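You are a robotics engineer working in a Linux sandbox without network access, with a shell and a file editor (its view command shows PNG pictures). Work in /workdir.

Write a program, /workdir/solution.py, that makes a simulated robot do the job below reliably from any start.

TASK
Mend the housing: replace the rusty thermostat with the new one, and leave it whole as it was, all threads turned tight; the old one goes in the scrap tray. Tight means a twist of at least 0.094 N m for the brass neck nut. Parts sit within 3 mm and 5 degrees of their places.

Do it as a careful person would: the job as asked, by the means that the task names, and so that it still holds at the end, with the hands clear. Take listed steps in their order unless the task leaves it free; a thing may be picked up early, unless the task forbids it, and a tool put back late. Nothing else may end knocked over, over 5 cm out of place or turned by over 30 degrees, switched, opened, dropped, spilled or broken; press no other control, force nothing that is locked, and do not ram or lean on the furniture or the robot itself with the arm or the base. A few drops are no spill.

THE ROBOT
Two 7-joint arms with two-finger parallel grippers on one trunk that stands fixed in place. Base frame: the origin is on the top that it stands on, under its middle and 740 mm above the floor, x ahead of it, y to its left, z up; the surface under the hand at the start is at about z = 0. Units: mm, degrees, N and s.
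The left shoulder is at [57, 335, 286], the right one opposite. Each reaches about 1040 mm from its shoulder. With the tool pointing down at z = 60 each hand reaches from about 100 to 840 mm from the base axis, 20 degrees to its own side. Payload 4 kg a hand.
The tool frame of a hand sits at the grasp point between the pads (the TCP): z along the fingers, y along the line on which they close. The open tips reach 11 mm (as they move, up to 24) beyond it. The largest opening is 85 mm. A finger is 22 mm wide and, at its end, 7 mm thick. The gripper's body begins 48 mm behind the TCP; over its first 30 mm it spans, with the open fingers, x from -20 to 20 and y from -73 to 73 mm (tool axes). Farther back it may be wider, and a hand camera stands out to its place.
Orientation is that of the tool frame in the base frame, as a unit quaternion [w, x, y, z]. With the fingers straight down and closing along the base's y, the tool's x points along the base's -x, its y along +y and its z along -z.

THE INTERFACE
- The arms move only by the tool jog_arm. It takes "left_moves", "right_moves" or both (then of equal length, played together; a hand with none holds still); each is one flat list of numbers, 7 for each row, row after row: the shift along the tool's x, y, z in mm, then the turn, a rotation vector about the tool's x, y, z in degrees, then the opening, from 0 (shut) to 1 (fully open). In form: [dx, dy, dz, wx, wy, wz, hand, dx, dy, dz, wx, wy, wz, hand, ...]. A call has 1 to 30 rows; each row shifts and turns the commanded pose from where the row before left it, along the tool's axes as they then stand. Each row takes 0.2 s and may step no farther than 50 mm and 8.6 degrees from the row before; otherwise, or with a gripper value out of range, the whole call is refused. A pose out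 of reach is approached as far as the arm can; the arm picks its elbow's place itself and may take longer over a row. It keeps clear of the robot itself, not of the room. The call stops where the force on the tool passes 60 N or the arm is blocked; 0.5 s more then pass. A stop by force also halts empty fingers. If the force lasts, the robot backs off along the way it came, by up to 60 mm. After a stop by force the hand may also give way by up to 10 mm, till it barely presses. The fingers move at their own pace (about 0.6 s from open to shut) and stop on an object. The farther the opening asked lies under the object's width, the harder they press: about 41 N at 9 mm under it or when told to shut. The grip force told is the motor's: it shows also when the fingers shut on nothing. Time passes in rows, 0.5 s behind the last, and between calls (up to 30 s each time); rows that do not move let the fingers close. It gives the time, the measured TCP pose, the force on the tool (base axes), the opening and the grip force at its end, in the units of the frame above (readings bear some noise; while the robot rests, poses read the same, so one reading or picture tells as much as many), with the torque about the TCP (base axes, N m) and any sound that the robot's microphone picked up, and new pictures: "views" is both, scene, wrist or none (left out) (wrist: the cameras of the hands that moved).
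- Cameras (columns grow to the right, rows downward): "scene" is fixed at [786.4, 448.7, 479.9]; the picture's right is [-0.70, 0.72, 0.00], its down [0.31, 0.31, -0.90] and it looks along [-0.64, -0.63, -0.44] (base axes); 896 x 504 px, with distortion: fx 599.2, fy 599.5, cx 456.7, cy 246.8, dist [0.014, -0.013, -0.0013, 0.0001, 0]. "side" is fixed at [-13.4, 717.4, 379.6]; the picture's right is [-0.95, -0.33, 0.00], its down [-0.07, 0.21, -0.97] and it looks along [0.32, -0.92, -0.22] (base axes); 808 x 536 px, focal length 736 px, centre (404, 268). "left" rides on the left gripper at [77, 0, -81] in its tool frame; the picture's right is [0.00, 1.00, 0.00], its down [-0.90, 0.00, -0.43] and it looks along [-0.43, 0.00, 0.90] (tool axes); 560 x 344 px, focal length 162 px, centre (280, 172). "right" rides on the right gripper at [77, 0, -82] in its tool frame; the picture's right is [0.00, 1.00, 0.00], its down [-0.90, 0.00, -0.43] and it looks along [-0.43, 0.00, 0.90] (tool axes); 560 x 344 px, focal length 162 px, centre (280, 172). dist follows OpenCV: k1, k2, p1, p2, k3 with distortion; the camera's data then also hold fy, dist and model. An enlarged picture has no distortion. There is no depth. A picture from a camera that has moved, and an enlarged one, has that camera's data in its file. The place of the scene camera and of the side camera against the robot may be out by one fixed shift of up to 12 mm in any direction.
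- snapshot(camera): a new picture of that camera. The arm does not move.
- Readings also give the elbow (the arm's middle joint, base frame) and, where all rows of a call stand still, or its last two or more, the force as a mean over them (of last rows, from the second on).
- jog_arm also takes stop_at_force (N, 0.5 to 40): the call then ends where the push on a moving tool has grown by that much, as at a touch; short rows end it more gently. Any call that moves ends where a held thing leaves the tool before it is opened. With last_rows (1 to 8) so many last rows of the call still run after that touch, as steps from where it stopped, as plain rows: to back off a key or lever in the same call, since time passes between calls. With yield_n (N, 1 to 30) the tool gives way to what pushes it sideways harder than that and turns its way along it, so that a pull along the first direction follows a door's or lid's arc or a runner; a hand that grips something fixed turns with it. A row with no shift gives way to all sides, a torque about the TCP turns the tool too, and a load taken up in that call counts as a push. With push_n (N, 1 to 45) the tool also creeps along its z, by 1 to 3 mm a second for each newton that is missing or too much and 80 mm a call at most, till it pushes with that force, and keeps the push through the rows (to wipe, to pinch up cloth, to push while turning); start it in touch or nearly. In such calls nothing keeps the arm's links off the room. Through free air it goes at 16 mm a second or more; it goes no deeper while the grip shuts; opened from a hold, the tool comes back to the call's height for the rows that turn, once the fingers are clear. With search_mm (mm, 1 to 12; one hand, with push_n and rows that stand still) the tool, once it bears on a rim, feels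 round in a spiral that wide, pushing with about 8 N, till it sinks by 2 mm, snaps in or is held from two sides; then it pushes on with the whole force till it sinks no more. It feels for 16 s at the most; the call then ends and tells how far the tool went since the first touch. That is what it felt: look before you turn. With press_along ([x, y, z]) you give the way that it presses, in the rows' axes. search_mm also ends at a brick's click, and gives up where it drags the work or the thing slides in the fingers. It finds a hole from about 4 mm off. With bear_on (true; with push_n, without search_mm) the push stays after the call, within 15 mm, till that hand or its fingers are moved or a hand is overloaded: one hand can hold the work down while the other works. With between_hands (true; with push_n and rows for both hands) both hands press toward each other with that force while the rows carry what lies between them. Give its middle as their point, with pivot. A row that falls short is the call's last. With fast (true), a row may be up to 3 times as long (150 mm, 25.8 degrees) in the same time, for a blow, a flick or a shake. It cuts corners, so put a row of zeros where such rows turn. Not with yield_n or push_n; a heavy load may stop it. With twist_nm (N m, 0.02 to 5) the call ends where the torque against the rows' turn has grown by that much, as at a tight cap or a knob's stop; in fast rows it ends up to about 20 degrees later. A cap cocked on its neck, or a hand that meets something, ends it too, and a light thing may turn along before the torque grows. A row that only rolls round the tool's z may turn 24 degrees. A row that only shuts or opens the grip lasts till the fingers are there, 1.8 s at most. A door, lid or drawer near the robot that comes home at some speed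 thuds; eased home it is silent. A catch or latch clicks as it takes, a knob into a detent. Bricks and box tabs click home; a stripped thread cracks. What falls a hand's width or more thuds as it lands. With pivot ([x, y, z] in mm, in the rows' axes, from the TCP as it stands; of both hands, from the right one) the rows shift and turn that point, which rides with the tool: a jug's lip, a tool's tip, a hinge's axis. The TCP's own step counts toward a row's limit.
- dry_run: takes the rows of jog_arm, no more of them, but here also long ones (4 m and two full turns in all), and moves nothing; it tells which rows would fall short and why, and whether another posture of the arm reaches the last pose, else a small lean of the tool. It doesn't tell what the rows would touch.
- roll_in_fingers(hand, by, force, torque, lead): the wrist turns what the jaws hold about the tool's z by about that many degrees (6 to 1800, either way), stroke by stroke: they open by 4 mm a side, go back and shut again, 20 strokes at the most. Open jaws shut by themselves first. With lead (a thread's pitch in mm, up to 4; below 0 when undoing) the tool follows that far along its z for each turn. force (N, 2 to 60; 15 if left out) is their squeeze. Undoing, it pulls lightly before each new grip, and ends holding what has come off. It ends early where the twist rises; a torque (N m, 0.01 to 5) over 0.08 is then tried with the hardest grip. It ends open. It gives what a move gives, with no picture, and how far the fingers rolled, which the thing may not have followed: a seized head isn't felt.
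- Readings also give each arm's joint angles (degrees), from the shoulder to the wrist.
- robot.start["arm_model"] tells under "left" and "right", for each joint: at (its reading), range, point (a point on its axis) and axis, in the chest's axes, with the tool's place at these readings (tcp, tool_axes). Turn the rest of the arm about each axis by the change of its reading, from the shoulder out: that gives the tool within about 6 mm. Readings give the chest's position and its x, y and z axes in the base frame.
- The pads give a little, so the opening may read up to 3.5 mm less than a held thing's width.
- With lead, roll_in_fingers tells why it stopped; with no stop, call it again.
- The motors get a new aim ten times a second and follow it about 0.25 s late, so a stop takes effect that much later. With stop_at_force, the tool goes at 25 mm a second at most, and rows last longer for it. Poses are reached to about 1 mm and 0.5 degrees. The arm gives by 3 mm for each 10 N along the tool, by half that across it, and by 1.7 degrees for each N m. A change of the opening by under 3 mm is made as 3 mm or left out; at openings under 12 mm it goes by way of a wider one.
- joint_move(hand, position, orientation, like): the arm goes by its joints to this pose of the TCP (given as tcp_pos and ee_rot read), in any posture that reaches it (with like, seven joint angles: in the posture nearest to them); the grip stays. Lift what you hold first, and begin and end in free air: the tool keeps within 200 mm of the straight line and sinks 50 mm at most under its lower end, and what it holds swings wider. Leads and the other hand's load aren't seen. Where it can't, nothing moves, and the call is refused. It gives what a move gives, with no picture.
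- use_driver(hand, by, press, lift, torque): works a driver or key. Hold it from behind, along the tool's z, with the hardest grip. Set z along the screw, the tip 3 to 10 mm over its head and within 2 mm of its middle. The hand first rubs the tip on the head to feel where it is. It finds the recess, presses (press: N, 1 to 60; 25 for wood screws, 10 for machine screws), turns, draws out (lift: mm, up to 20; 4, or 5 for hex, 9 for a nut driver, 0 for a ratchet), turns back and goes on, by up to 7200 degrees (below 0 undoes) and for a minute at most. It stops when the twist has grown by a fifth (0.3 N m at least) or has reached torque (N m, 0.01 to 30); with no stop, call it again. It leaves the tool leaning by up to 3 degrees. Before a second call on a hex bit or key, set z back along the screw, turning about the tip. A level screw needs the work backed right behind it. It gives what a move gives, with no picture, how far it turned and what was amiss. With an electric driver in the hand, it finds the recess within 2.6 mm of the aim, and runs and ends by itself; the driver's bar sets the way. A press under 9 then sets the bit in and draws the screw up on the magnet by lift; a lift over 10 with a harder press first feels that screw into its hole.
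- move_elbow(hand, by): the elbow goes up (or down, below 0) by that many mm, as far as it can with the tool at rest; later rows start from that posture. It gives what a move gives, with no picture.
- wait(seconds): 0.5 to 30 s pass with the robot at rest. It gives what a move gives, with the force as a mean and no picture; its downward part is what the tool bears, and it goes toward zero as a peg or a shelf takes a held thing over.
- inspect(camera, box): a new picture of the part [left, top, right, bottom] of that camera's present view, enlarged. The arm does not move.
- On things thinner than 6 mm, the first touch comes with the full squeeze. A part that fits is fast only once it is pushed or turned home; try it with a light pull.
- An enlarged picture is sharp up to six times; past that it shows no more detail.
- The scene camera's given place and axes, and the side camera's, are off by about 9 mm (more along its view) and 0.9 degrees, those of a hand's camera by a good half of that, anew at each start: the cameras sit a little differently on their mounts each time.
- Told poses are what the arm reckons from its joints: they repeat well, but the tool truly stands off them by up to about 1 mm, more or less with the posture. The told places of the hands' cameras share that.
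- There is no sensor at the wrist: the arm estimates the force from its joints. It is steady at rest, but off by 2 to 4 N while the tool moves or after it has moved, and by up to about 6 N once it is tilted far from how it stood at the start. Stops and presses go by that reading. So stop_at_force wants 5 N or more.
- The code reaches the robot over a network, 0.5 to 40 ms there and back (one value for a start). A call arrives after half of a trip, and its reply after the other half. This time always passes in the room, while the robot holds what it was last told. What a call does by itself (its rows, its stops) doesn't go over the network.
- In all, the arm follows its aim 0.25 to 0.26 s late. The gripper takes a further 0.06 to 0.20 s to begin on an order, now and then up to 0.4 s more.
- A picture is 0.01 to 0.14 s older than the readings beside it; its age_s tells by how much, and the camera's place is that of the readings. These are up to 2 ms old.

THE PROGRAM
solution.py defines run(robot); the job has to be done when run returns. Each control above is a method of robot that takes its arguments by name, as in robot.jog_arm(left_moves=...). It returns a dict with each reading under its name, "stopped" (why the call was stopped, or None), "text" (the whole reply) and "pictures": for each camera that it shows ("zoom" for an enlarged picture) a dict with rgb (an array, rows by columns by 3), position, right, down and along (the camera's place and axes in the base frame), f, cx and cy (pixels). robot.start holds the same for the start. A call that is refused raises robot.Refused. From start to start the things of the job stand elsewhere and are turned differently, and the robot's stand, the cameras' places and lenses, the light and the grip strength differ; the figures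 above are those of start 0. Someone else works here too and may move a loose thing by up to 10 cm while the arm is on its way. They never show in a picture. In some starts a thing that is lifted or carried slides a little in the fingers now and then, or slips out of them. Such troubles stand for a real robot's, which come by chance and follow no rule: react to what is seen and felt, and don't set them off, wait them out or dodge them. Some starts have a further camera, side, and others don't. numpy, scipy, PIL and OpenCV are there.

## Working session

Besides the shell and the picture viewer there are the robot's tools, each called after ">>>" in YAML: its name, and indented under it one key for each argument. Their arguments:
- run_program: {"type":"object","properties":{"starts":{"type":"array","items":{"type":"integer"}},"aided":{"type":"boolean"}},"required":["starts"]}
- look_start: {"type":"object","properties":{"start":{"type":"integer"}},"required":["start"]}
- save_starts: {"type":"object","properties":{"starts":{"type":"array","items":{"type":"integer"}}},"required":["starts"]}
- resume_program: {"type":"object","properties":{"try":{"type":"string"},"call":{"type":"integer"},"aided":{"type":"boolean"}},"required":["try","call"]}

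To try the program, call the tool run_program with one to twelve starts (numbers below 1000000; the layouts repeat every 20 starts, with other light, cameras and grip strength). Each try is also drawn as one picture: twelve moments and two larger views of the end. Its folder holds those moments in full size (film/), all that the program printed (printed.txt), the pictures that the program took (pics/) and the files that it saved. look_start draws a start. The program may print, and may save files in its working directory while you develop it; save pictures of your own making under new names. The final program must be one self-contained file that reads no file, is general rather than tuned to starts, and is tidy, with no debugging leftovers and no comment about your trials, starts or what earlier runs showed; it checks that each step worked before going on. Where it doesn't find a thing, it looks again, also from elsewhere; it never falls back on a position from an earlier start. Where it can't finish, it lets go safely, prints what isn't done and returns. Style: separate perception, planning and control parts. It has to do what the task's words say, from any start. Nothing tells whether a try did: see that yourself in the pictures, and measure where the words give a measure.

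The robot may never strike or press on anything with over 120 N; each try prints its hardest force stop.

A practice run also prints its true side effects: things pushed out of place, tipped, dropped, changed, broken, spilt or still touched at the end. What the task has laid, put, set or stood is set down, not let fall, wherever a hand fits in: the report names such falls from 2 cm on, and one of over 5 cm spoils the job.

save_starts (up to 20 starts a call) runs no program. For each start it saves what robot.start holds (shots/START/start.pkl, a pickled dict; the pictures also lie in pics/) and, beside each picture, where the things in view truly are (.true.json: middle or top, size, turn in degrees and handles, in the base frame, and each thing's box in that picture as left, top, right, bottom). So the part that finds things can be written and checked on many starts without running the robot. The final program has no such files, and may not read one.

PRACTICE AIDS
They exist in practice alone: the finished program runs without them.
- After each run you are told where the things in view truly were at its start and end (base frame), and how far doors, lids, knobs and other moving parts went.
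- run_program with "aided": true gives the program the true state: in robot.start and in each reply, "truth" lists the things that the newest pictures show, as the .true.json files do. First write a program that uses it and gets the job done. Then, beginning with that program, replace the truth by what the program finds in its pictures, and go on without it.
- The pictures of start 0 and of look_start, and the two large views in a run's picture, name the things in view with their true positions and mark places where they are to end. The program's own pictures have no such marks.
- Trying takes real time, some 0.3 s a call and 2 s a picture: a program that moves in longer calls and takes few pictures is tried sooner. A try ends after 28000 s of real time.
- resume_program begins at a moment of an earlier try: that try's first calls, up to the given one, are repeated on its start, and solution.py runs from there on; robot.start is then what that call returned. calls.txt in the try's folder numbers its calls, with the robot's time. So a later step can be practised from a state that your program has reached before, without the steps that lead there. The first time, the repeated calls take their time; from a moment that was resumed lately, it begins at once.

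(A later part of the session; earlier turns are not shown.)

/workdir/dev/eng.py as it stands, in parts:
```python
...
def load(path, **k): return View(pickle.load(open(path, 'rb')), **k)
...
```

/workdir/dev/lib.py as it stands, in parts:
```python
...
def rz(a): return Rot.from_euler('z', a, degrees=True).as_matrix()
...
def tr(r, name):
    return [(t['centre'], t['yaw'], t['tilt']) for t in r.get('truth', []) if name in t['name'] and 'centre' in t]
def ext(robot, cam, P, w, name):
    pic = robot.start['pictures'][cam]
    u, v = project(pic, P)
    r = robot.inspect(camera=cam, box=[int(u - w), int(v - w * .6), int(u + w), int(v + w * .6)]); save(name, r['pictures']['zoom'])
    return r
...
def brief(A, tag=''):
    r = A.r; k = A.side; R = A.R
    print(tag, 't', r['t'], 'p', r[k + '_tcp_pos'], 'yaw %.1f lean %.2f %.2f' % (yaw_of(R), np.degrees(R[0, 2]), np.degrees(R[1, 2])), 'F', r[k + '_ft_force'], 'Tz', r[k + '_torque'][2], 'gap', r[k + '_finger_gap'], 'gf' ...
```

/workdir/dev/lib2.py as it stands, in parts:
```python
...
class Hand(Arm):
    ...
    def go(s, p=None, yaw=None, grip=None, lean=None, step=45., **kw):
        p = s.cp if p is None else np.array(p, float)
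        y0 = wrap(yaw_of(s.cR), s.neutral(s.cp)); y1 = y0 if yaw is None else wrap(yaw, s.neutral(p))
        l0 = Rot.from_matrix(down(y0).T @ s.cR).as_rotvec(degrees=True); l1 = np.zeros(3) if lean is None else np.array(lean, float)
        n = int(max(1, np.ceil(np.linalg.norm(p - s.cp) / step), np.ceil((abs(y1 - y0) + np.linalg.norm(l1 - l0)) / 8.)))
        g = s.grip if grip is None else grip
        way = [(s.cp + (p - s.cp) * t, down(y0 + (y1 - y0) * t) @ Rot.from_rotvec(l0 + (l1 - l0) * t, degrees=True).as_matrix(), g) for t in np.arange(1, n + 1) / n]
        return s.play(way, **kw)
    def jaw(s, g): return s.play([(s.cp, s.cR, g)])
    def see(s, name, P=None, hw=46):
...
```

```bash
cd /workdir; cat dev/eng.py dev/common.py dev/mont.py; cat dev/c3.py; cat dev/e10.py
```

```text
import numpy as np, cv2, pickle
from scipy.spatial.transform import Rotation as Rot
from scipy.optimize import least_squares
def rot(v): return Rot.from_rotvec(v, degrees=True).as_matrix()
def rz(a): return rot([0, 0, a])
CAM_P = np.array([77., 0, -81.8]); a_ = np.radians(25.46)
CAM_R = np.array([[0, 1, 0], [-np.cos(a_), 0, -np.sin(a_)], [-np.sin(a_), 0, np.cos(a_)]]).T
class View:
    def __init__(s, pic, use_tcp=False):
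        s.rgb = pic['rgb']; s.f = pic['f']; s.c = np.array([pic['cx'], pic['cy']]) - 0.5
        A = np.array([pic['right'], pic['down'], pic['along']]).T
        s.tR = Rot.from_matrix(A @ CAM_R.T).as_matrix(); s.tp = pic['position'] - s.tR @ CAM_P
        if use_tcp: s.tR, s.tp = pic['R'], pic['tcp']
        s.gap = pic.get('gap'); s.truth = pic.get('truth')
        im = cv2.GaussianBlur(s.rgb.astype(np.float32), (0, 0), 0.8) + 6
        r, g, b = im[..., 0], im[..., 1], im[..., 2]
        s.ch = {'light': np.log(im.mean(2)), 'warm': np.log(r / b), 'blue': np.log(b / r), 'any': np.log(im), 'lin': im.mean(2) / 100}
        s.mount(np.zeros(6))
    def mount(s, m):
        s.p = s.tp + s.tR @ (CAM_P + m[:3]); s.R = s.tR @ rot(m[3:]) @ CAM_R
        return s
    def project(s, P):
        q = (np.asarray(P) - s.p) @ s.R
        return s.c + s.f * q[..., :2] / q[..., 2:]
    def ray(s, uv):
        uv = np.asarray(uv, float); d = np.concatenate([(uv - s.c) / s.f, np.ones(uv.shape[:-1] + (1,))], -1)
        return d @ s.R.T
    def hit(s, uv, z):
        d = s.ray(uv); return s.p + d * ((z - s.p[2]) / d[..., 2:])
    def rectify(s, centre, yaw, half, res):
        hx, hy = (half, half) if np.isscalar(half) else half
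        X, Y = np.meshgrid(np.arange(-hx, hx + 1e-6, res), -np.arange(-hy, hy + 1e-6, res))
        P = np.asarray(centre) + np.stack([X, Y, 0 * X], -1) @ rz(yaw).T
        uv = s.project(P).astype(np.float32)
        return cv2.remap(s.rgb, uv[..., 0], uv[..., 1], cv2.INTER_LINEAR)
def load(path, **k): return View(pickle.load(open(path, 'rb')), **k)
def line(a, b, n):
    a, b = np.array(a, float), np.array(b, float); t = (np.arange(n)[:, None] + .5) / n
    return a + t * (b - a), np.tile((b - a) / np.linalg.norm(b - a), (n, 1))
def arc(c, r, n, a0=0, a1=360):
    a = np.radians(a0 + (a1 - a0) * (np.arange(n) + .5) / n)
    return np.array(c) + r * np.stack([np.cos(a), np.sin(a), 0 * a], 1), np.stack([-np.sin(a), np.cos(a), 0 * a], 1)
def join(*cs): return np.vstack([c[0] for c in cs]), np.vstack([c[1] for c in cs])
def place(c, R, p): return c[0] @ R.T + p, c[1] @ R.T
def rect(x0, x1, y0, y1, z, cut, n):
    return join(line([x0 + cut, y0, z], [x1 - cut, y0, z], n), line([x1, y0 + cut, z], [x1, y1 - cut, z], n), line([x1 - cut, y1, z], [x0 + cut, y1, z], n), line([x0, y1 - cut, z], [x0, y0 + cut, z], n))
def seek(view, curve, ch, reach):
    """edge where the channel falls going outward (curve runs anticlockwise seen from the camera)"""
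    P, T = curve; uv = view.project(P); t = view.project(P + .1 * T) - uv
    n = np.stack([-t[:, 1], t[:, 0]], 1); n /= np.linalg.norm(n, axis=1, keepdims=True)
    off = np.arange(-reach - 1, reach + 1.01, .5)
    g = (uv[:, None] + n[:, None] * off[None, :, None]).astype(np.float32)
    sign = -1 if ch[0] == '-' else 1; key = ch.lstrip('-|')
    prof = cv2.remap(view.ch[key], g[..., 0], g[..., 1], cv2.INTER_LINEAR, borderMode=cv2.BORDER_REPLICATE)
    d = prof[:, :-2] - prof[:, 2:]
    e = np.linalg.norm(d, axis=2) / 1.7 if d.ndim == 3 else np.abs(d) if ch[0] == '|' else sign * d
    o = off[1:-1]; k = np.argmax((e * (1 - .4 * (o / (reach + 1)) ** 2))[:, 1:-1], 1) + 1; i = np.arange(len(k))
    a, b, c = e[i, k - 1], e[i, k], e[i, k + 1]
    peak = (b >= a) & (b >= c)
    sh = o[k] + .25 * (a - c) / np.minimum(a - 2 * b + c, -1e-6) * peak
    h, w = view.rgb.shape[:2]; inside = (uv > 2).all(1) & (uv < [w - 3, h - 3]).all(1)
    return uv + n * sh[:, None], n, np.clip(b / .06, 0, 1) * (b > .015) * inside * peak
def fit(model, x0, sigma, reaches, verbose=False):
    """model(x) -> list of (view, curve, channel); views may be re-mounted inside model"""
    x0 = np.array(x0, float); x = x0.copy(); sigma = np.array(sigma, float)
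    for reach in reaches:
        found = [seek(v, c, ch, reach) for v, c, ch in model(x)]
        E, N, Wt = (np.concatenate([f[i] for f in found]) for i in range(3))
        res = lambda x: ((np.vstack([v.project(c[0]) for v, c, _ in model(x)]) - E) * N).sum(1)
        r = res(x); J = np.stack([(res(x + 1e-3 * e) - r) / 1e-3 for e in np.eye(len(x))], 1)
        dx = np.zeros(len(x))
        for s in np.geomspace(max(reach / 2, .6), max(reach / 8, .5), 8):
            w = Wt / (1 + ((r + J @ dx) / s) ** 2) ** 2
            dx = np.linalg.solve(J.T @ (J * w[:, None]) + np.diag(1 / sigma ** 2), -J.T @ (w * r) - (x - x0) / sigma ** 2)
        x = x + dx
    r = res(x); ok = (np.abs(r) < 1) & (Wt > .3)
    return x, ok.mean(), np.sqrt(np.mean(r[ok] ** 2)), (r, Wt)
def draw(view, terms, up=2):
    im = cv2.resize(view.rgb[..., ::-1], None, fx=up, fy=up, interpolation=cv2.INTER_CUBIC)
    for v, c, _ in terms:
        if v is view:
            for u in (view.project(c[0]) + .5) * up - .5:
                if np.abs(u).max() < 1e4: cv2.circle(im, tuple(np.round(u * 16).astype(int)), 16, (0, 255, 0), -1, cv2.LINE_AA, 4)
    return im
def tr(view, name): return [t for t in view.truth if name in t['name'] and 'centre' in t]
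import pickle,json,glob,numpy as np,cv2
def load(s):
    return pickle.load(open(f'/workdir/shots/{s}/start.pkl','rb'))
def truth(s):
    seen={}
    for f in glob.glob(f'/workdir/shots/{s}/pics/*.true.json'):
        for i in json.load(open(f))['things']:
            if 'centre' in i:
                seen[(i['name'],tuple(i['centre']))]=i
    out={}
    for (n,c),i in seen.items(): out.setdefault(n,[]).append(i)
    return out
import sys,cv2,numpy as np,os
def mont(files,out,cols=3,w=640):
    ims=[]
    for f in files:
        im=cv2.imread(f) if isinstance(f,str) else f
        h=int(w*344/560)
        s=min(w/im.shape[1],h/im.shape[0])
        im=cv2.resize(im,None,fx=s,fy=s,interpolation=cv2.INTER_AREA if s<1 else cv2.INTER_CUBIC)
        c=np.zeros((h,w,3),np.uint8); c[:im.shape[0],:im.shape[1]]=im[:h,:w]
        if isinstance(f,str): cv2.putText(c,os.path.basename(f)[:-4],(5,18),0,0.55,(0,255,255),1,cv2.LINE_AA)
        ims.append(c)
    while len(ims)%cols: ims.append(np.zeros_like(ims[0]))
    cv2.imwrite(out,np.vstack([np.hstack(ims[i:i+cols]) for i in range(0,len(ims),cols)]))
if __name__=='__main__':
    mont(sys.argv[4:],sys.argv[1],int(sys.argv[2]),int(sys.argv[3]))
import sys; sys.path.insert(0, '/workdir/dev')
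from eng import *
np.set_printoptions(precision=2, suppress=True, linewidth=220)
for s in (0, 6, 22, 35):
    D = []
    for n in 'survey h0 h1 h2 h3 h4 n1 n-1 f15 f30 f60 f100 fwide twide tfar t0 t1 t2'.split():
        a = load(f'/workdir/runs/011_start{s}/{n}.pkl'); b = load(f'/workdir/runs/011_start{s}/{n}.pkl', use_tcp=True)
        D.append([*(a.tp - b.tp), *Rot.from_matrix(a.tR @ b.tR.T).as_rotvec(degrees=True)])
    print(s); print(np.array(D).T)
def run(robot):
    L = Hand(robot, 'left'); Rh = Hand(robot, 'right')
    (c, hy, _), = tr(robot.start, 'water housing'); H = rz(hy); O = np.array([c[0], c[1], 0.])
    W = lambda x, y, z: O + H @ [x, y, z]
    Rh.go([250, -560, 400], yaw=-45)
    L.go([440, 60, 400], yaw=0); L.see('survey')
    (T, ty, tt), = tr(L.last, 'new thermostat'); T = np.array(T)
    n = L.neutral(O)
    L.go(W(0, 0, 330), yaw=n - 120); L.go(W(0, 0, 180))
    for i, a in enumerate((-120, -60, 0, 60, 120)):
        L.go(yaw=n + a); L.see(f'h{i}', W(0, 0, 40), 110)
    for sgn in (1, -1):
        N = W(55 * sgn, 0, 0)
        L.go(W(0, 0, 190), yaw=hy + (-22 if sgn > 0 else 22) + (180 if abs(wrap(hy - n)) > 90 else 0), grip=0.3)
        L.go(N + [0, 0, 190]); L.go(N + [0, 0, 135]); L.see(f'n{sgn}', N + [0, 0, 88]); L.go(N + [0, 0, 190])
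    side = 1 if hy < -45 else -1
    S = W(side * 170, -10, 0)
    L.go(S + [0, 0, 200], yaw=hy - 90 + (0 if abs(wrap(hy - 90 - L.neutral(S))) < 90 else 180)); L.go(S + [0, 0, 120])
    for g in (0.15, 0.3, 0.6, 1.0):
        L.jaw(g); L.see(f'f{int(g*100)}', L.p + L.R @ [0, 0, 0], 50 if g < 0.5 else 75 if g < 0.9 else 105)
    L.see('fwide')
    L.go(S + [0, 0, 220], grip=0.45)
    for i, a in enumerate((-50, 0, 50)):
        L.go([T[0], T[1], 220], yaw=hy - 90 + a)
        if i == 0: L.see('twide'); L.see('tfar', T)
        L.go([T[0], T[1], 125]); L.see(f't{i}', T)
    L.go([T[0], T[1], 220])
```

View /workdir/start0/pics/000_scene.png

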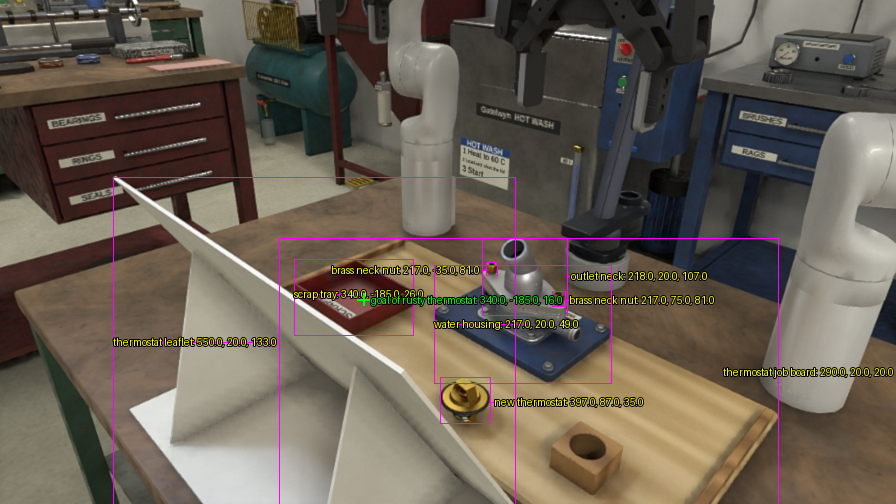

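```bash
cd /workdir; ls runs/010_start0 runs/010_start0/film; tail -8 runs/010_start0/calls.txt | cut -c1-200; cat runs/010_start0/printed.txt | cut -c1-260 | tail -22; python3 -c "
import json
d=json.load(open('shots/0/pics/'+__import__('os').listdir('shots/0/pics')[0].split('_')[0]+'_scene.true.json'))
for t in d['things']: print(t)
"
```

```text
runs/010_start0:
calls.txt
film
film.png
n-1_above.pkl
n-1_above.png
n-1_abovez.pkl
n-1_abovez.png
n-1_held.pkl
n-1_held.png
n-1_laid.pkl
n-1_laid.png
n-1_off.pkl
n-1_off.png
n1_above.pkl
n1_above.png
n1_abovez.pkl
n1_abovez.png
n1_held.pkl
n1_held.png
n1_laid.pkl
n1_laid.png
n1_off.pkl
n1_off.png
pics
printed.txt
solution.py

runs/010_start0/film:
00_0s.png
01_17s.png
02_43s.png
03_61s.png
04_78s.png
05_103s.png
06_121s.png
07_143s.png
08_164s.png
09_198s.png
10_252s.png
11_278s.png
74 269.7 s jog_arm
75 271.6 s jog_arm
76 272.9 s jog_arm
77 274.6 s jog_arm
78 275.5 s jog_arm
79 276.3 s jog_arm
80 276.4 s inspect
81 277.7 s jog_arm
strokes t 78.2 p [216.4, -34.9, 103.9] yaw 97.7 lean -0.09 0.08 F [-0.5, -0.1, -0.5] Tz 0.19 gap 12.8 gf 40.5 j1 40.8 j7 -11.9  
strokes t 121.1 p [216.2, -34.8, 108.4] yaw 98.2 lean 0.00 -0.00 F [0.6, 0.7, 0.1] Tz -0.04 gap 12.8 gf 40.6 j1 41.3 j7 -11.1  
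pull 34 0.1 -7.6
pull 35 0.0 -10.0
pull 36 2.8 0.4
spot t 143.0 p [181.1, -114.1, 49.3] yaw -179.9 lean -0.23 -0.11 F [1.6, 1.1, 2.5] Tz 0.05 gap 12.8 gf 40.8 j1 65.2 j7 -87.2  
touch t 144.9 p [181.5, -114.0, 37.8] yaw -179.9 lean -0.23 -0.00 F [0.8, 0.5, 2.2] Tz 0.04 gap 12.8 gf 41.2 j1 65.6 j7 -87.4 stopped in row 7 (left hand): the force on the tool changed by as much as was asked; the commanded pose now lies on the row's line, as
[([217.0, 75.0, 81.0], -90.0, 0), ([182.0, -115.0, 19.0], 30.0, 0)]
mid 112.00000000000001 first 120.00000000000001 neutral 106.6075022462489
above t 151.0 p [217.4, 74.2, 140.2] yaw 120.1 lean 0.06 0.10 F [0.7, -0.7, -0.1] Tz 0.0 gap 25.3 gf 0.0 j1 33.0 j7 -13.3  
down t 153.2 p [217.3, 74.3, 101.9] yaw 120.1 lean 0.06 0.10 F [0.8, 0.7, 2.3] Tz 0.06 gap 25.3 gf 0.1 j1 36.9 j7 -18.6  
shut t 154.3 p [217.0, 74.1, 101.9] yaw 119.7 lean -0.10 0.06 F [0.3, -0.2, 1.4] Tz 0.14 gap 12.8 gf 41.0 j1 36.7 j7 -18.1  
first t 155.4 p [217.4, 74.6, 101.9] yaw 141.9 lean 0.15 0.07 F [0.0, 1.7, 3.3] Tz -0.14 gap 12.8 gf 41.0 j1 41.9 j7 -35.8  
strokes t 164.2 p [217.6, 74.4, 102.2] yaw 141.9 lean 0.15 0.07 F [1.7, -0.2, 1.0] Tz 0.04 gap 12.8 gf 40.6 j1 41.3 j7 -36.2  
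strokes t 207.1 p [216.9, 74.7, 105.0] yaw 142.1 lean 0.15 0.07 F [-0.8, 2.5, 1.2] Tz -0.16 gap 12.8 gf 40.2 j1 40.7 j7 -36.6  
strokes t 251.7 p [217.3, 74.7, 108.1] yaw 141.8 lean 0.15 0.07 F [-0.2, 0.5, 0.4] Tz -0.03 gap 12.8 gf 40.7 j1 40.0 j7 -35.8  
pull 34 0.0 -8.3
pull 35 0.0 -8.5
pull 36 2.8 -2.7
spot t 272.9 p [242.0, -116.3, 50.0] yaw -180.0 lean 0.23 0.00 F [0.5, -0.5, 0.7] Tz -0.2 gap 12.8 gf 40.8 j1 63.5 j7 -74.0  
touch t 274.6 p [242.7, -115.6, 39.3] yaw -180.0 lean 0.23 0.00 F [0.4, 0.9, 1.9] Tz 0.15 gap 12.8 gf 40.7 j1 63.5 j7 -74.0 stopped in row 6 (left hand): the force on the tool changed by as much as was asked; the commanded pose now lies on the row's line, as f
[([242.0, -117.0, 19.0], -30.0, 0), ([182.0, -115.0, 19.0], 30.0, 0)]
{'name': 'new thermostat', 'centre': [397.0, 87.0, 35.0], 'size': [54.0, 54.0, 46.0], 'yaw': -8.0, 'tilt': 0, 'foot_top_z': [12.0, 58.0], 'box': [440, 377, 490, 423]}
{'name': 'outlet neck', 'centre': [218.0, 20.0, 107.0], 'size': [134.0, 75.0, 83.0], 'yaw': -90.0, 'tilt': 0, 'foot_top_z': [65.0, 148.0], 'box': [482, 238, 567, 315]}
{'name': 'brass neck nut', 'centre': [217.0, 75.0, 81.0], 'size': [13.0, 15.0, 13.0], 'yaw': -90.0, 'tilt': 0, 'foot_top_z': [75.0, 88.0], 'box': [552, 291, 565, 306]}
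{'name': 'brass neck nut', 'centre': [217.0, -35.0, 81.0], 'size': [13.0, 15.0, 13.0], 'yaw': -90.0, 'tilt': 0, 'foot_top_z': [75.0, 88.0], 'box': [486, 262, 497, 275]}
{'name': 'scrap tray', 'top': [340.0, -185.0, 16.0], 'size': [122.0, 102.0], 'yaw': -90.0}
{'name': 'thermostat leaflet', 'centre': [550.0, 20.0, 133.0], 'size': [420.0, 193.0, 265.0], 'yaw': -90.0, 'tilt': 0, 'foot_top_z': [0.0, 265.0], 'box': [113, 177, 515, 505]}
{'name': 'scrap tray', 'centre': [340.0, -185.0, 26.0], 'size': [130.0, 110.0, 28.0], 'yaw': -90.0, 'tilt': 0, 'foot_top_z': [12.0, 40.0], 'box': [294, 259, 413, 335]}
{'name': 'water housing', 'centre': [217.0, 20.0, 49.0], 'size': [200.0, 140.0, 73.0], 'yaw': -90.0, 'tilt': 0, 'foot_top_z': [12.0, 85.0], 'box': [434, 265, 611, 383]}
{'name': 'thermostat job board', 'centre': [290.0, 20.0, 20.0], 'size': [620.0, 300.0, 40.0], 'yaw': -90.0, 'tilt': 0, 'foot_top_z': [0.0, 40.0], 'box': [279, 238, 778, 506]}
```

```bash
cd /workdir; python3 dev/mont.py dev/m.png 3 640 runs/011_start0/h{0,1,2,3,4}.png runs/010_start0/n-1_above.png; ls start0/pics pics | head -40
```

```text
pics:

start0/pics:
000_left.json
000_left.png
000_right.json
000_right.png
000_scene.json
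000_scene.png
000_side.json
000_side.png
```

View /workdir/dev/m.png

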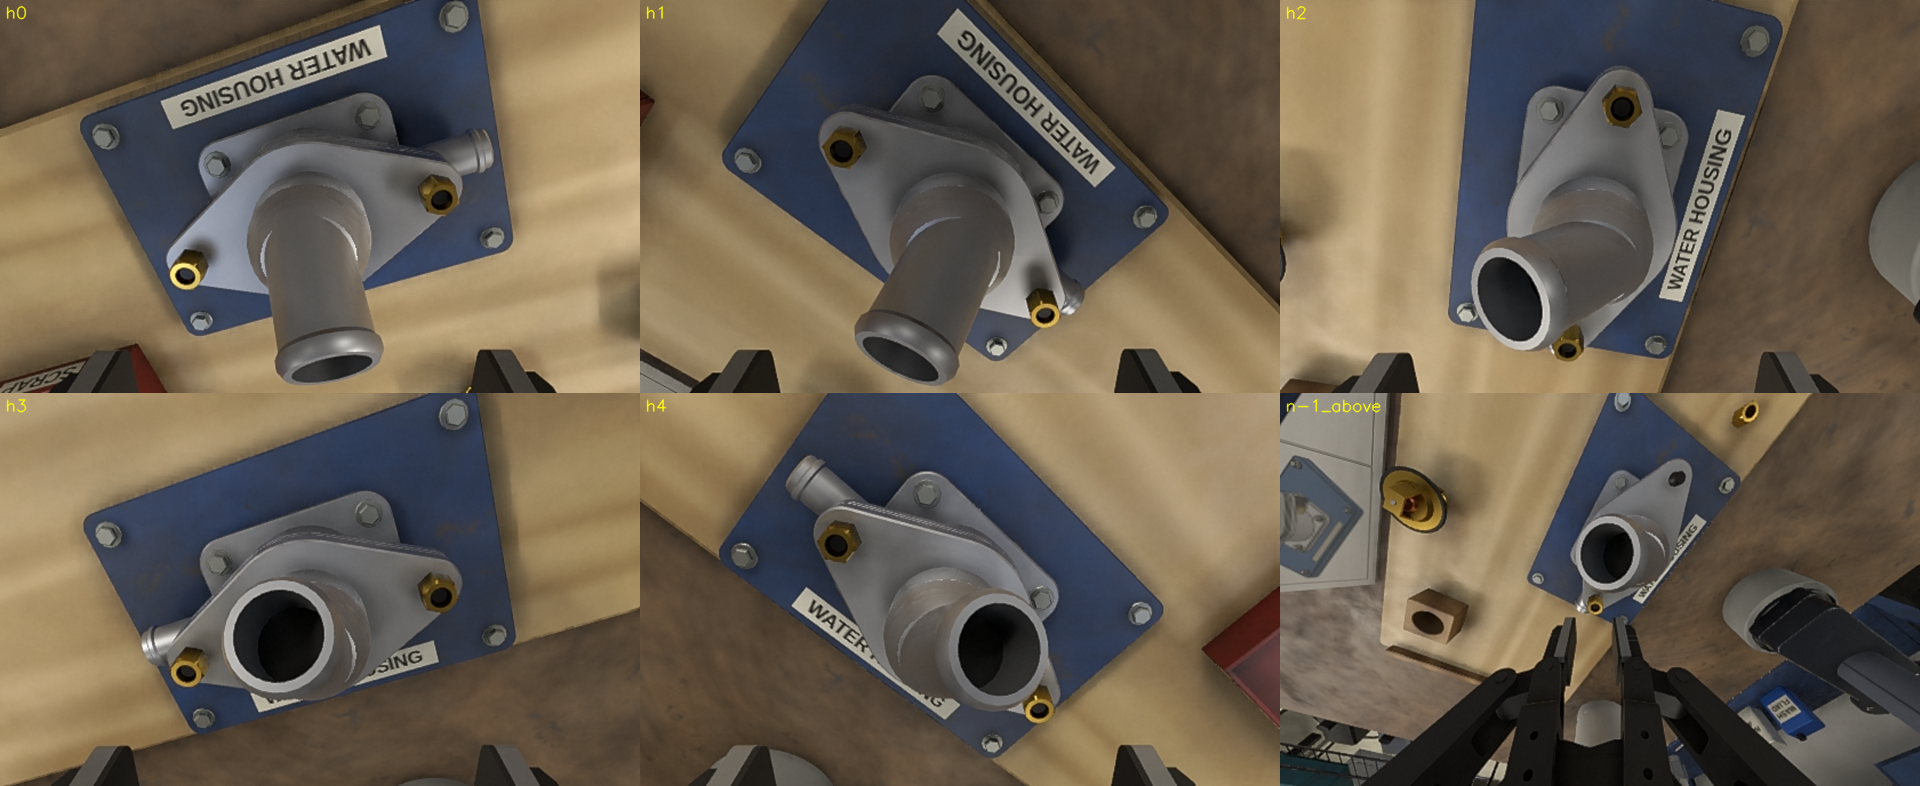

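```bash
cd /workdir; cat > dev/e12.py <<'EOF'
def run(robot):
    L = Hand(robot, 'left')
    r = robot.snapshot(camera='left')
    (c, hy, _), = tr(r, 'water housing'); H = rz(hy); O = np.array([c[0], c[1], 0.])
    W = lambda x, y, z: O + H @ [x, y, z]
    side = 1 if hy < -45 else -1
    L.go(L.cp * [1, 1, 0] + [0, 0, 200]); L.go(W(0, 0, 200), yaw=hy + 90, grip=0.75); brief(L, 'over')
    L.see('k_over', W(0, 0, 75), 90); print(tr(L.last, 'neck'))
    L.go(W(0, 0, 150)); L.go(W(0, 0, 108), step=10, stop_at_force=8); brief(L, 'down'); L.see('k_down', W(0, 0, 75), 110)
    L.jaw(0); brief(L, 'shut'); L.see('k_shut', W(0, 0, 75), 110); print(tr(L.last, 'neck'))
    L.go(W(0, 0, 128), step=5); brief(L, 'lift'); L.see('k_lift', W(0, 0, 90), 110); print(tr(L.last, 'neck'))
    L.go(W(0, 0, 150), step=10); brief(L, 'lift2'); L.see('k_lift2'); print(tr(L.last, 'neck'), tr(L.last, 'rusty'))
    S = W(side * 225, -10, 0)
    L.go(S + [0, 0, 150]); L.go(S + [0, 0, 75]); brief(L, 'spot'); L.see('k_spot', S + [0, 0, 32], 110)
    L.go(S + [0, 0, 45], step=3, stop_at_force=6); brief(L, 'touch')
    L.jaw(0.75); L.see('k_let', S + [0, 0, 12], 110); print(tr(L.last, 'neck')); L.go(S + [0, 0, 140]); L.see('k_laid', S + [0, 0, 22], 90)
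    L.go(W(0, 0, 170), grip=0.45)
    for i, a in enumerate((90, 135, 180, 225)):
        L.go(yaw=hy + a); L.see(f's{i}', W(0, 0, 65), 70)
    print([t for t in L.last['truth'] if 'rusty' in t['name']])
    L.go(W(0, 0, 125), yaw=hy + 180); L.see('s_near', W(0, 0, 65), 50)
    L.go(W(0, 0, 170))
    ext(robot, 'scene', W(0, 0, 60), 75, 'scene_seat')
    if 'side' in robot.start['pictures']: ext(robot, 'side', W(0, 0, 60), 70, 'side_seat')
EOF
sed -i "s/    pic = robot.start\['pictures'\]\[cam\]/    pic = robot.snapshot(camera=cam)['pictures'][cam]/" dev/lib.py
sed -i "s/    if 'side' in robot.start\['pictures'\]: ext(robot, 'side', W(0, 0, 60), 70, 'side_seat')/    try: ext(robot, 'side', W(0, 0, 60), 70, 'side_seat')\n    except Exception as e: print(e)/" dev/e12.py
cat dev/lib.py dev/lib2.py dev/e12.py > solution.py
```

```text
(no output)
```

>>> resume_program:
  try: "010_start0"
  call: 81
  aided: true

```text
start 0: the program ran to its end; ended at 311 s after 37 calls; force stops 0; side effects: none; picture: runs/013_start0/film.png
truly, at the start (base frame, mm): new thermostat middle [397.0, 87.0, 35.0], turned -8.0 degrees; outlet neck middle [218.0, 20.0, 107.0], turned -90.0 degrees; brass neck nut middle [217.0, 75.0, 81.0], turned -90.0 degrees; brass neck nut middle [217.0, -35.0, 81.0], turned -90.0 degrees; scrap tray top [340.0, -185.0, 16.0], turned -90.0 degrees; thermostat leaflet middle [550.0, 20.0, 133.0], turned -90.0 degrees; scrap tray middle [340.0, -185.0, 26.0], turned -90.0 degrees; water housing middle [217.0, 20.0, 49.0], turned -90.0 degrees; thermostat job board middle [290.0, 20.0, 20.0], turned -90.0 degrees
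truly, at the end (base frame, mm): new thermostat middle [397.0, 87.0, 35.0], turned -8.0 degrees; outlet neck middle [207.0, -206.0, 54.0], turned -90.0 degrees; brass neck nut middle [242.0, -117.0, 19.0], turned -30.0 degrees; brass neck nut middle [182.0, -115.0, 19.0], turned 30.0 degrees; rusty thermostat middle [217.0, 20.0, 59.0], turned -90.0 degrees; scrap tray top [340.0, -185.0, 16.0], turned -90.0 degrees; water housing middle [217.0, 20.0, 49.0], turned -90.0 degrees; thermostat job board middle [290.0, 20.0, 20.0], turned -90.0 degrees; scrap tray middle [340.0, -185.0, 26.0], turned -90.0 degrees; thermostat leaflet middle [550.0, 20.0, 133.0], turned -90.0 degrees
over t 283.6 p [217.1, 19.8, 200.0] yaw 0.0 lean -0.11 -0.23 F [0.7, -0.2, -0.9] Tz -0.09 gap 64.0 gf 0.0 j1 18.5 j7 92.4  
[([218.0, 20.0, 107.0], -90.0, 0), ([242.0, -117.0, 19.0], -30.0, 0), ([182.0, -115.0, 19.0], 30.0, 0)]
down t 286.9 p [216.9, 19.6, 107.0] yaw 0.2 lean -0.34 -0.12 F [0.6, 1.0, 1.5] Tz -0.05 gap 64.0 gf 0.1 j1 28.1 j7 81.0  
shut t 288.6 p [216.7, 20.0, 107.4] yaw 0.2 lean -0.34 -0.00 F [0.7, 1.1, 0.6] Tz -0.14 gap 48.3 gf 41.2 j1 28.1 j7 81.1  
[([218.0, 19.0, 107.0], -90.0, 0), ([242.0, -117.0, 19.0], -30.0, 0), ([182.0, -115.0, 19.0], 30.0, 0)]
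lift t 290.0 p [217.2, 19.9, 127.1] yaw 0.2 lean -0.23 0.11 F [0.8, 1.2, -2.8] Tz -0.06 gap 48.3 gf 41.0 j1 25.9 j7 83.6  
[([218.0, 19.0, 127.0], -90.0, 0), ([242.0, -117.0, 19.0], -30.0, 0), ([182.0, -115.0, 19.0], 30.0, 0)]
lift2 t 291.2 p [217.0, 20.0, 150.3] yaw 0.2 lean -0.23 -0.00 F [-0.8, 0.7, -3.8] Tz -0.15 gap 48.3 gf 40.6 j1 23.5 j7 86.4  
[([218.0, 19.0, 150.0], -90.0, 0), ([242.0, -117.0, 19.0], -30.0, 0), ([182.0, -115.0, 19.0], 30.0, 0)] [([217.0, 20.0, 59.0], -90.0, 0)]
spot t 293.9 p [207.3, -206.0, 74.7] yaw 0.2 lean -0.11 -0.11 F [0.0, 0.9, -2.3] Tz -0.03 gap 48.3 gf 41.2 j1 53.1 j7 78.2  
touch t 296.2 p [207.3, -205.0, 54.9] yaw 0.3 lean -0.23 -0.00 F [0.4, 1.1, -0.8] Tz 0.11 gap 48.3 gf 40.5 j1 53.4 j7 77.4 stopped in row 9 (left hand): the force on the tool changed by as much as was asked; the commanded pose now lies on the row's line, as far along as the tool got 
[([207.0, -206.0, 54.0], -90.0, 0), ([242.0, -117.0, 19.0], -30.0, 0), ([182.0, -115.0, 19.0], 30.0, 0)]
[{'name': 'rusty thermostat', 'centre': [217.0, 20.0, 59.0], 'size': [54.0, 54.0, 46.0], 'yaw': -90.0, 'tilt': 0, 'foot_top_z': [37.0, 82.0]}]
```

```bash
cd /workdir; cd runs/013_start0; python3 ../../dev/mont.py ../../dev/m.png 3 640 k_over.png k_down.png k_shut.png k_lift.png k_lift2.png k_spot.png k_let.png k_laid.png s0.png;  python3 ../../dev/mont.py ../../dev/m2.png 3 640 s1.png s2.png s3.png s_near.png scene_seat.png side_seat.png
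```

```text
(no output)
```

View /workdir/dev/m.png

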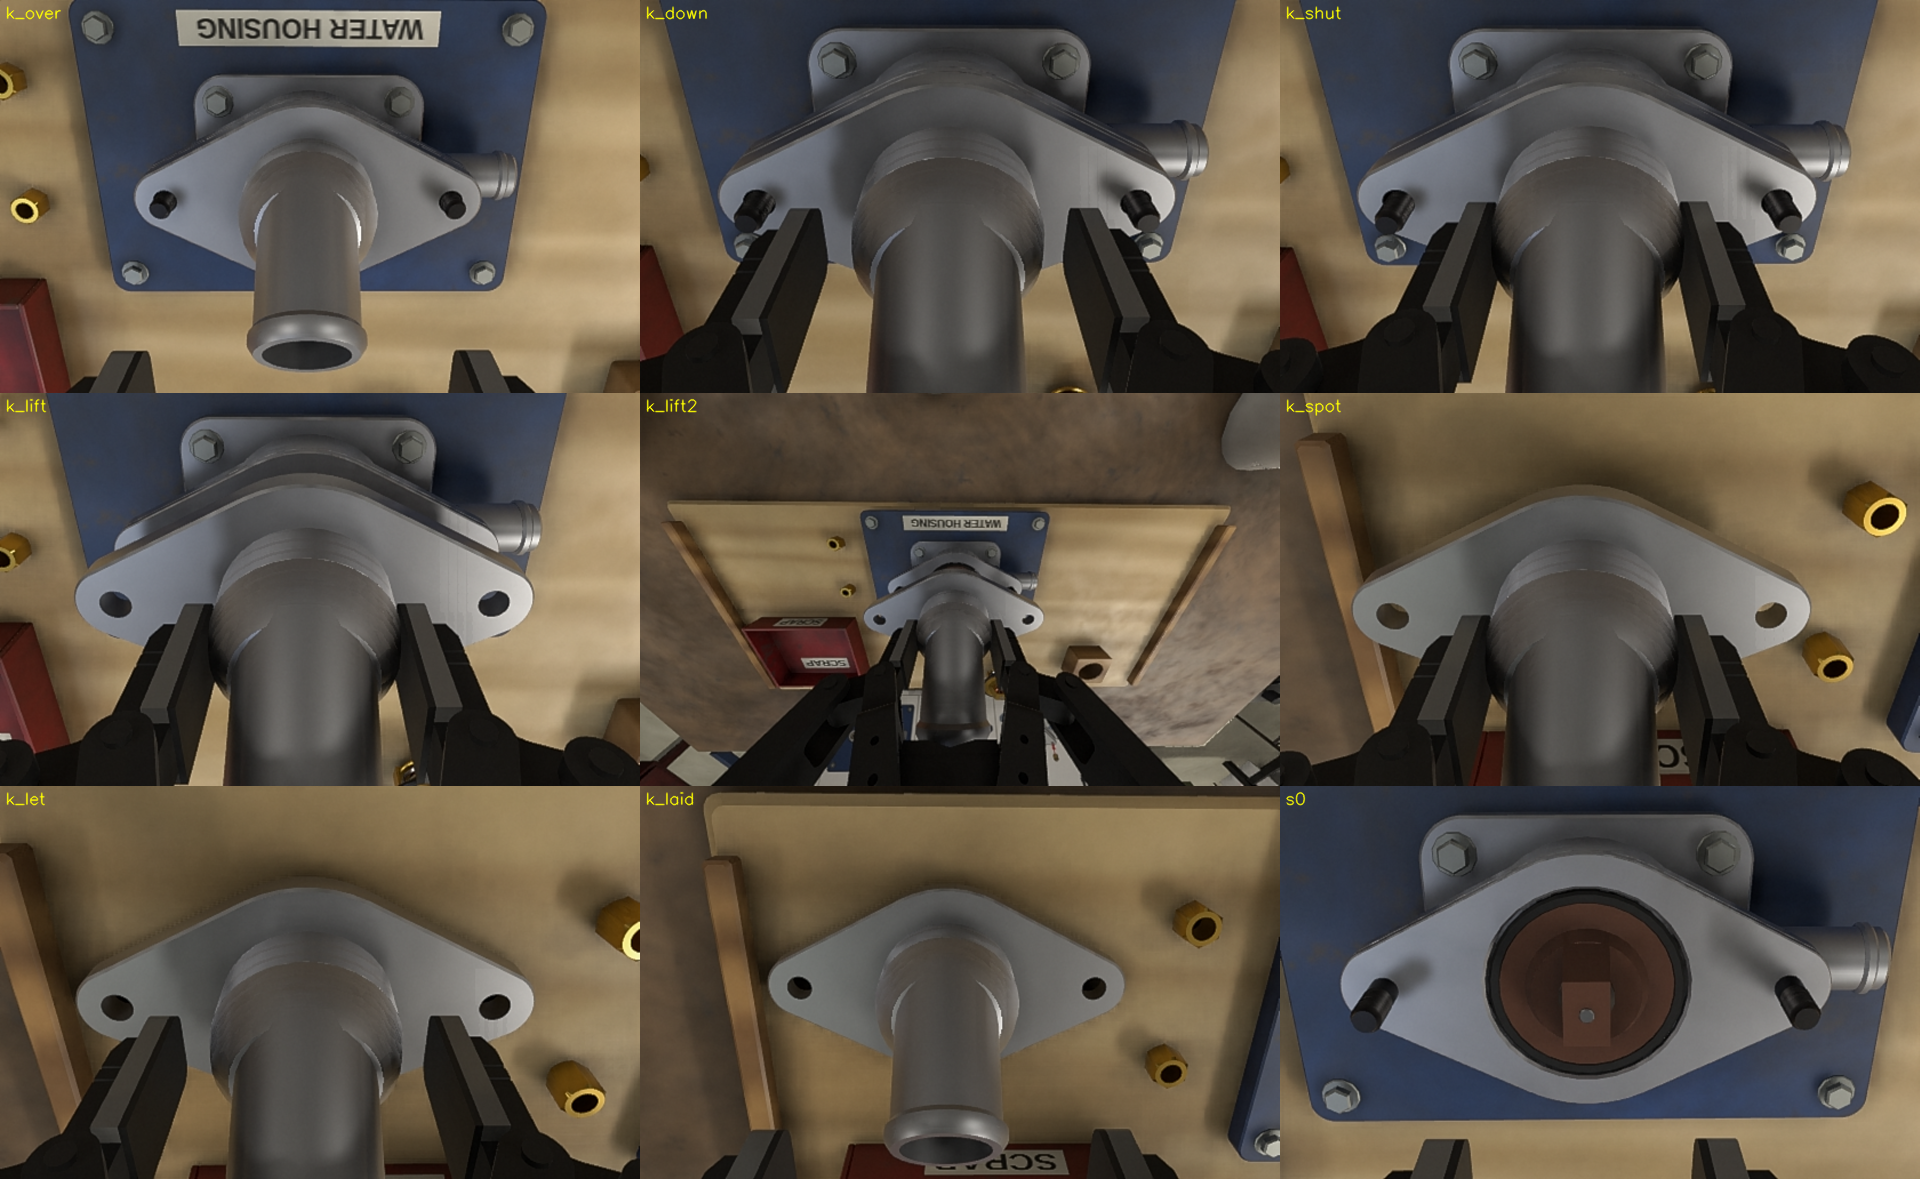

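View /workdir/dev/m2.png

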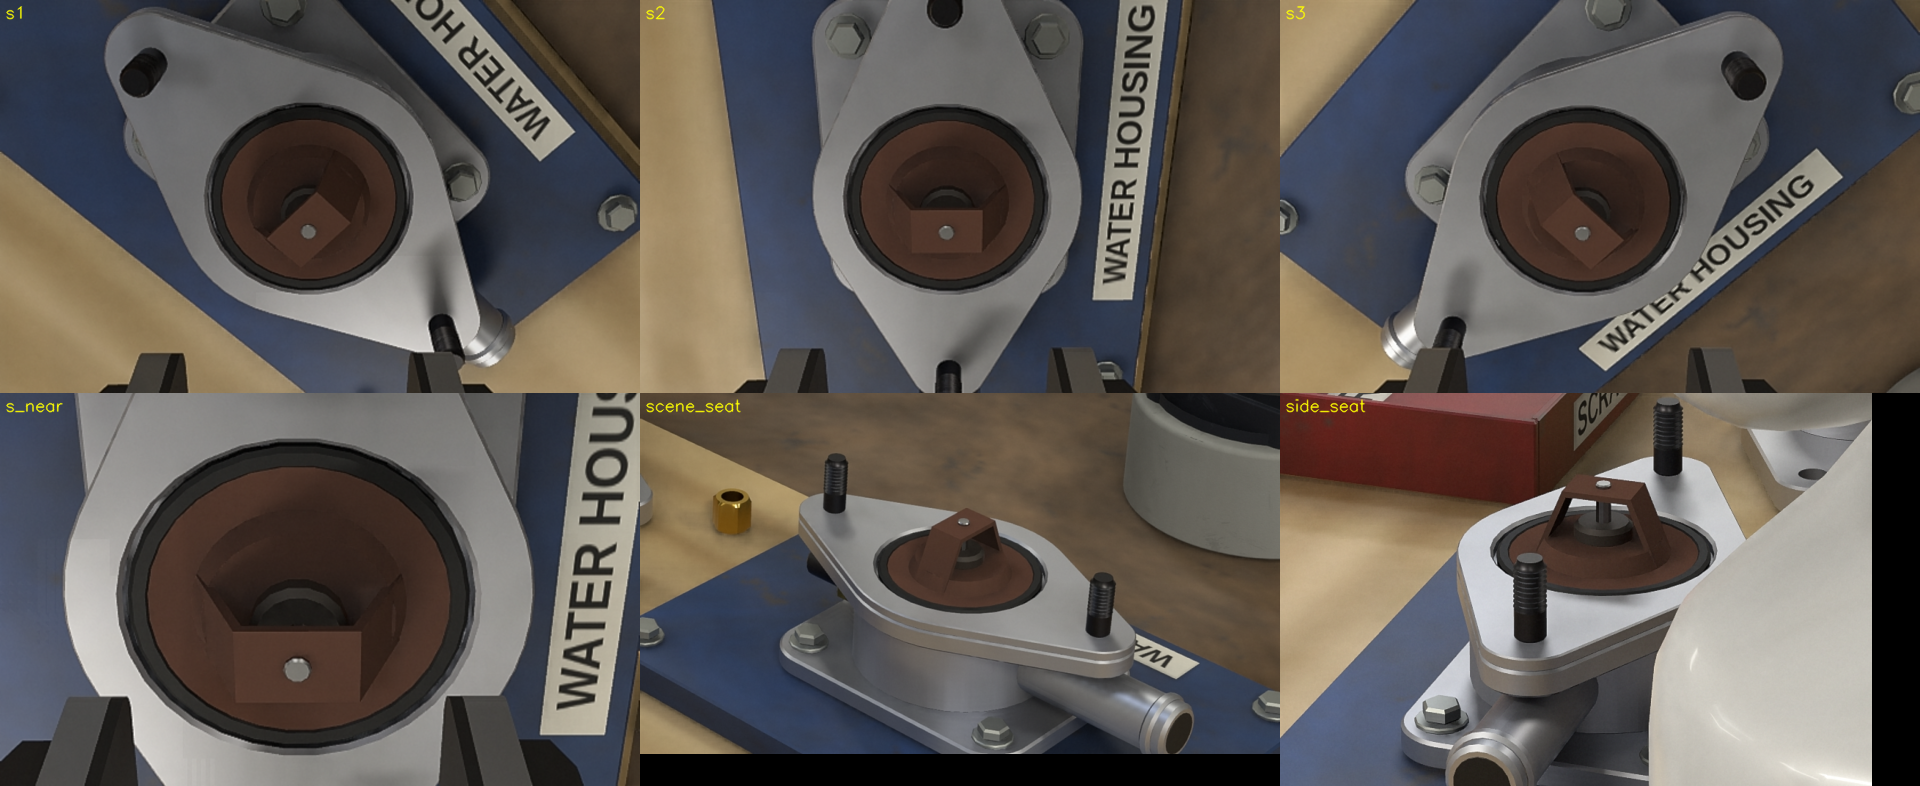

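```bash
cd /workdir; tail -3 runs/013_start0/calls.txt
cat > dev/e13.py <<'EOF'
def run(robot):
    L = Hand(robot, 'left')
    r = robot.snapshot(camera='left')
    (c, hy, _), = tr(r, 'water housing'); H = rz(hy); O = np.array([c[0], c[1], 0.])
    W = lambda x, y, z: O + H @ [x, y, z]
    L.go(W(0, 0, 130), yaw=hy + 90, grip=0.35); L.see('o_over', W(0, 0, 70), 60)
    L.go(W(0, 0, 104)); L.go(W(0, 0, 80), step=3, stop_at_force=6); brief(L, 'touch')
    L.go(W(0, 0, 95)); L.jaw(0); brief(L, 'shut'); L.see('o_shut', W(0, 0, 70), 60); print(tr(L.last, 'rusty'))
    L.go(W(0, 0, 105), step=3); brief(L, 'pull'); print(tr(L.robot.snapshot(camera='left'), 'rusty'))
    L.go(W(0, 0, 135), step=10); brief(L, 'lift'); L.see('o_lift', L.p - [0, 0, 25], 60); print(tr(L.last, 'rusty'))
    L.go(W(0, 0, 170)); T = W(195, 123, 0)
    L.go(T + [0, 0, 170]); L.see('o_tray_wide'); L.go(T + [0, 0, 90]); L.see('o_tray', L.p - [0, 0, 25], 60)
    L.go(T + [0, 0, 60], step=3, stop_at_force=6); brief(L, 'tray touch')
    L.jaw(0.35); L.go(T + [0, 0, 150]); L.see('o_laid', T + [0, 0, 40], 80); print(tr(L.last, 'rusty'))
    L.go(T + [0, 0, 190]); L.go(W(0, 0, 190)); L.go(W(0, 0, 140)); L.see('empty', W(0, 0, 65), 80); L.go(yaw=hy + 150); L.see('empty2', W(0, 0, 65), 60)
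    ext(robot, 'scene', W(0, 0, 60), 75, 'scene_empty')
    L.go(W(0, 0, 190)); r = robot.snapshot(camera='left')
    (c, ty, _), = tr(r, 'new thermo'); T = np.array([c[0], c[1], 0])
    L.go(T + [0, 0, 190], yaw=ty + 90); L.go(T + [0, 0, 110]); L.see('t_over', T + [0, 0, 45], 60)
    L.go(T + [0, 0, 71], step=10, stop_at_force=8); L.jaw(0); brief(L, 'new shut'); L.see('t_shut', T + [0, 0, 45], 60); print(tr(L.last, 'new th'))
    L.go(T + [0, 0, 170]); L.see('t_lift', L.p - [0, 0, 25], 60); print(tr(L.last, 'new th'))
    L.go(W(0, 0, 170), yaw=hy + 90); L.go(W(0, 0, 128)); L.see('t_above', L.p - [0, 0, 25], 70); brief(L, 'above'); print(tr(L.last, 'new th'))
    L.go(W(0, 0, 104), step=8, stop_at_force=6); L.see('t_near', L.p - [0, 0, 25], 70); brief(L, 'near')
    L.go(W(0, 0, 88), step=3, stop_at_force=6); brief(L, 'seat'); L.see('t_seat', L.p - [0, 0, 25], 70); print(tr(L.last, 'new th'))
    L.jaw(0.35); L.go(W(0, 0, 140)); L.see('t_in', W(0, 0, 65), 80); print(tr(L.last, 'new th'))
    L.go(W(0, 0, 190)); r = robot.snapshot(camera='left')
    c, ny, _ = tr(r, 'outlet neck')[0]; S = np.array([c[0], c[1], 0]) - rz(ny) @ [0, 1, 0]
    L.go(S + [0, 0, 190], yaw=ny + 90, grip=0.75); L.go(S + [0, 0, 100]); L.go(S + [0, 0, 54], step=10, stop_at_force=8); L.jaw(0); brief(L, 'neck shut')
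    L.go(S + [0, 0, 145]); L.go(W(0, 0, 145), yaw=hy + 90); L.go(W(0, 0, 132)); L.see('n_above', W(0, 0, 90), 110); print(tr(L.last, 'outlet neck'))
    L.go(W(0, 0, 100), step=3, stop_at_force=8); brief(L, 'neck touch'); L.see('n_on', W(0, 0, 75), 110); print(tr(L.last, 'outlet neck'))
    L.jaw(0.75); L.go(W(0, 0, 190)); L.see('n_left', W(0, 0, 75), 90); print(tr(L.last, 'outlet neck'))
EOF
cat dev/lib.py dev/lib2.py dev/e13.py > solution.py
```

```text
116 310.7 s inspect
117 310.7 s snapshot
118 310.8 s inspect
```

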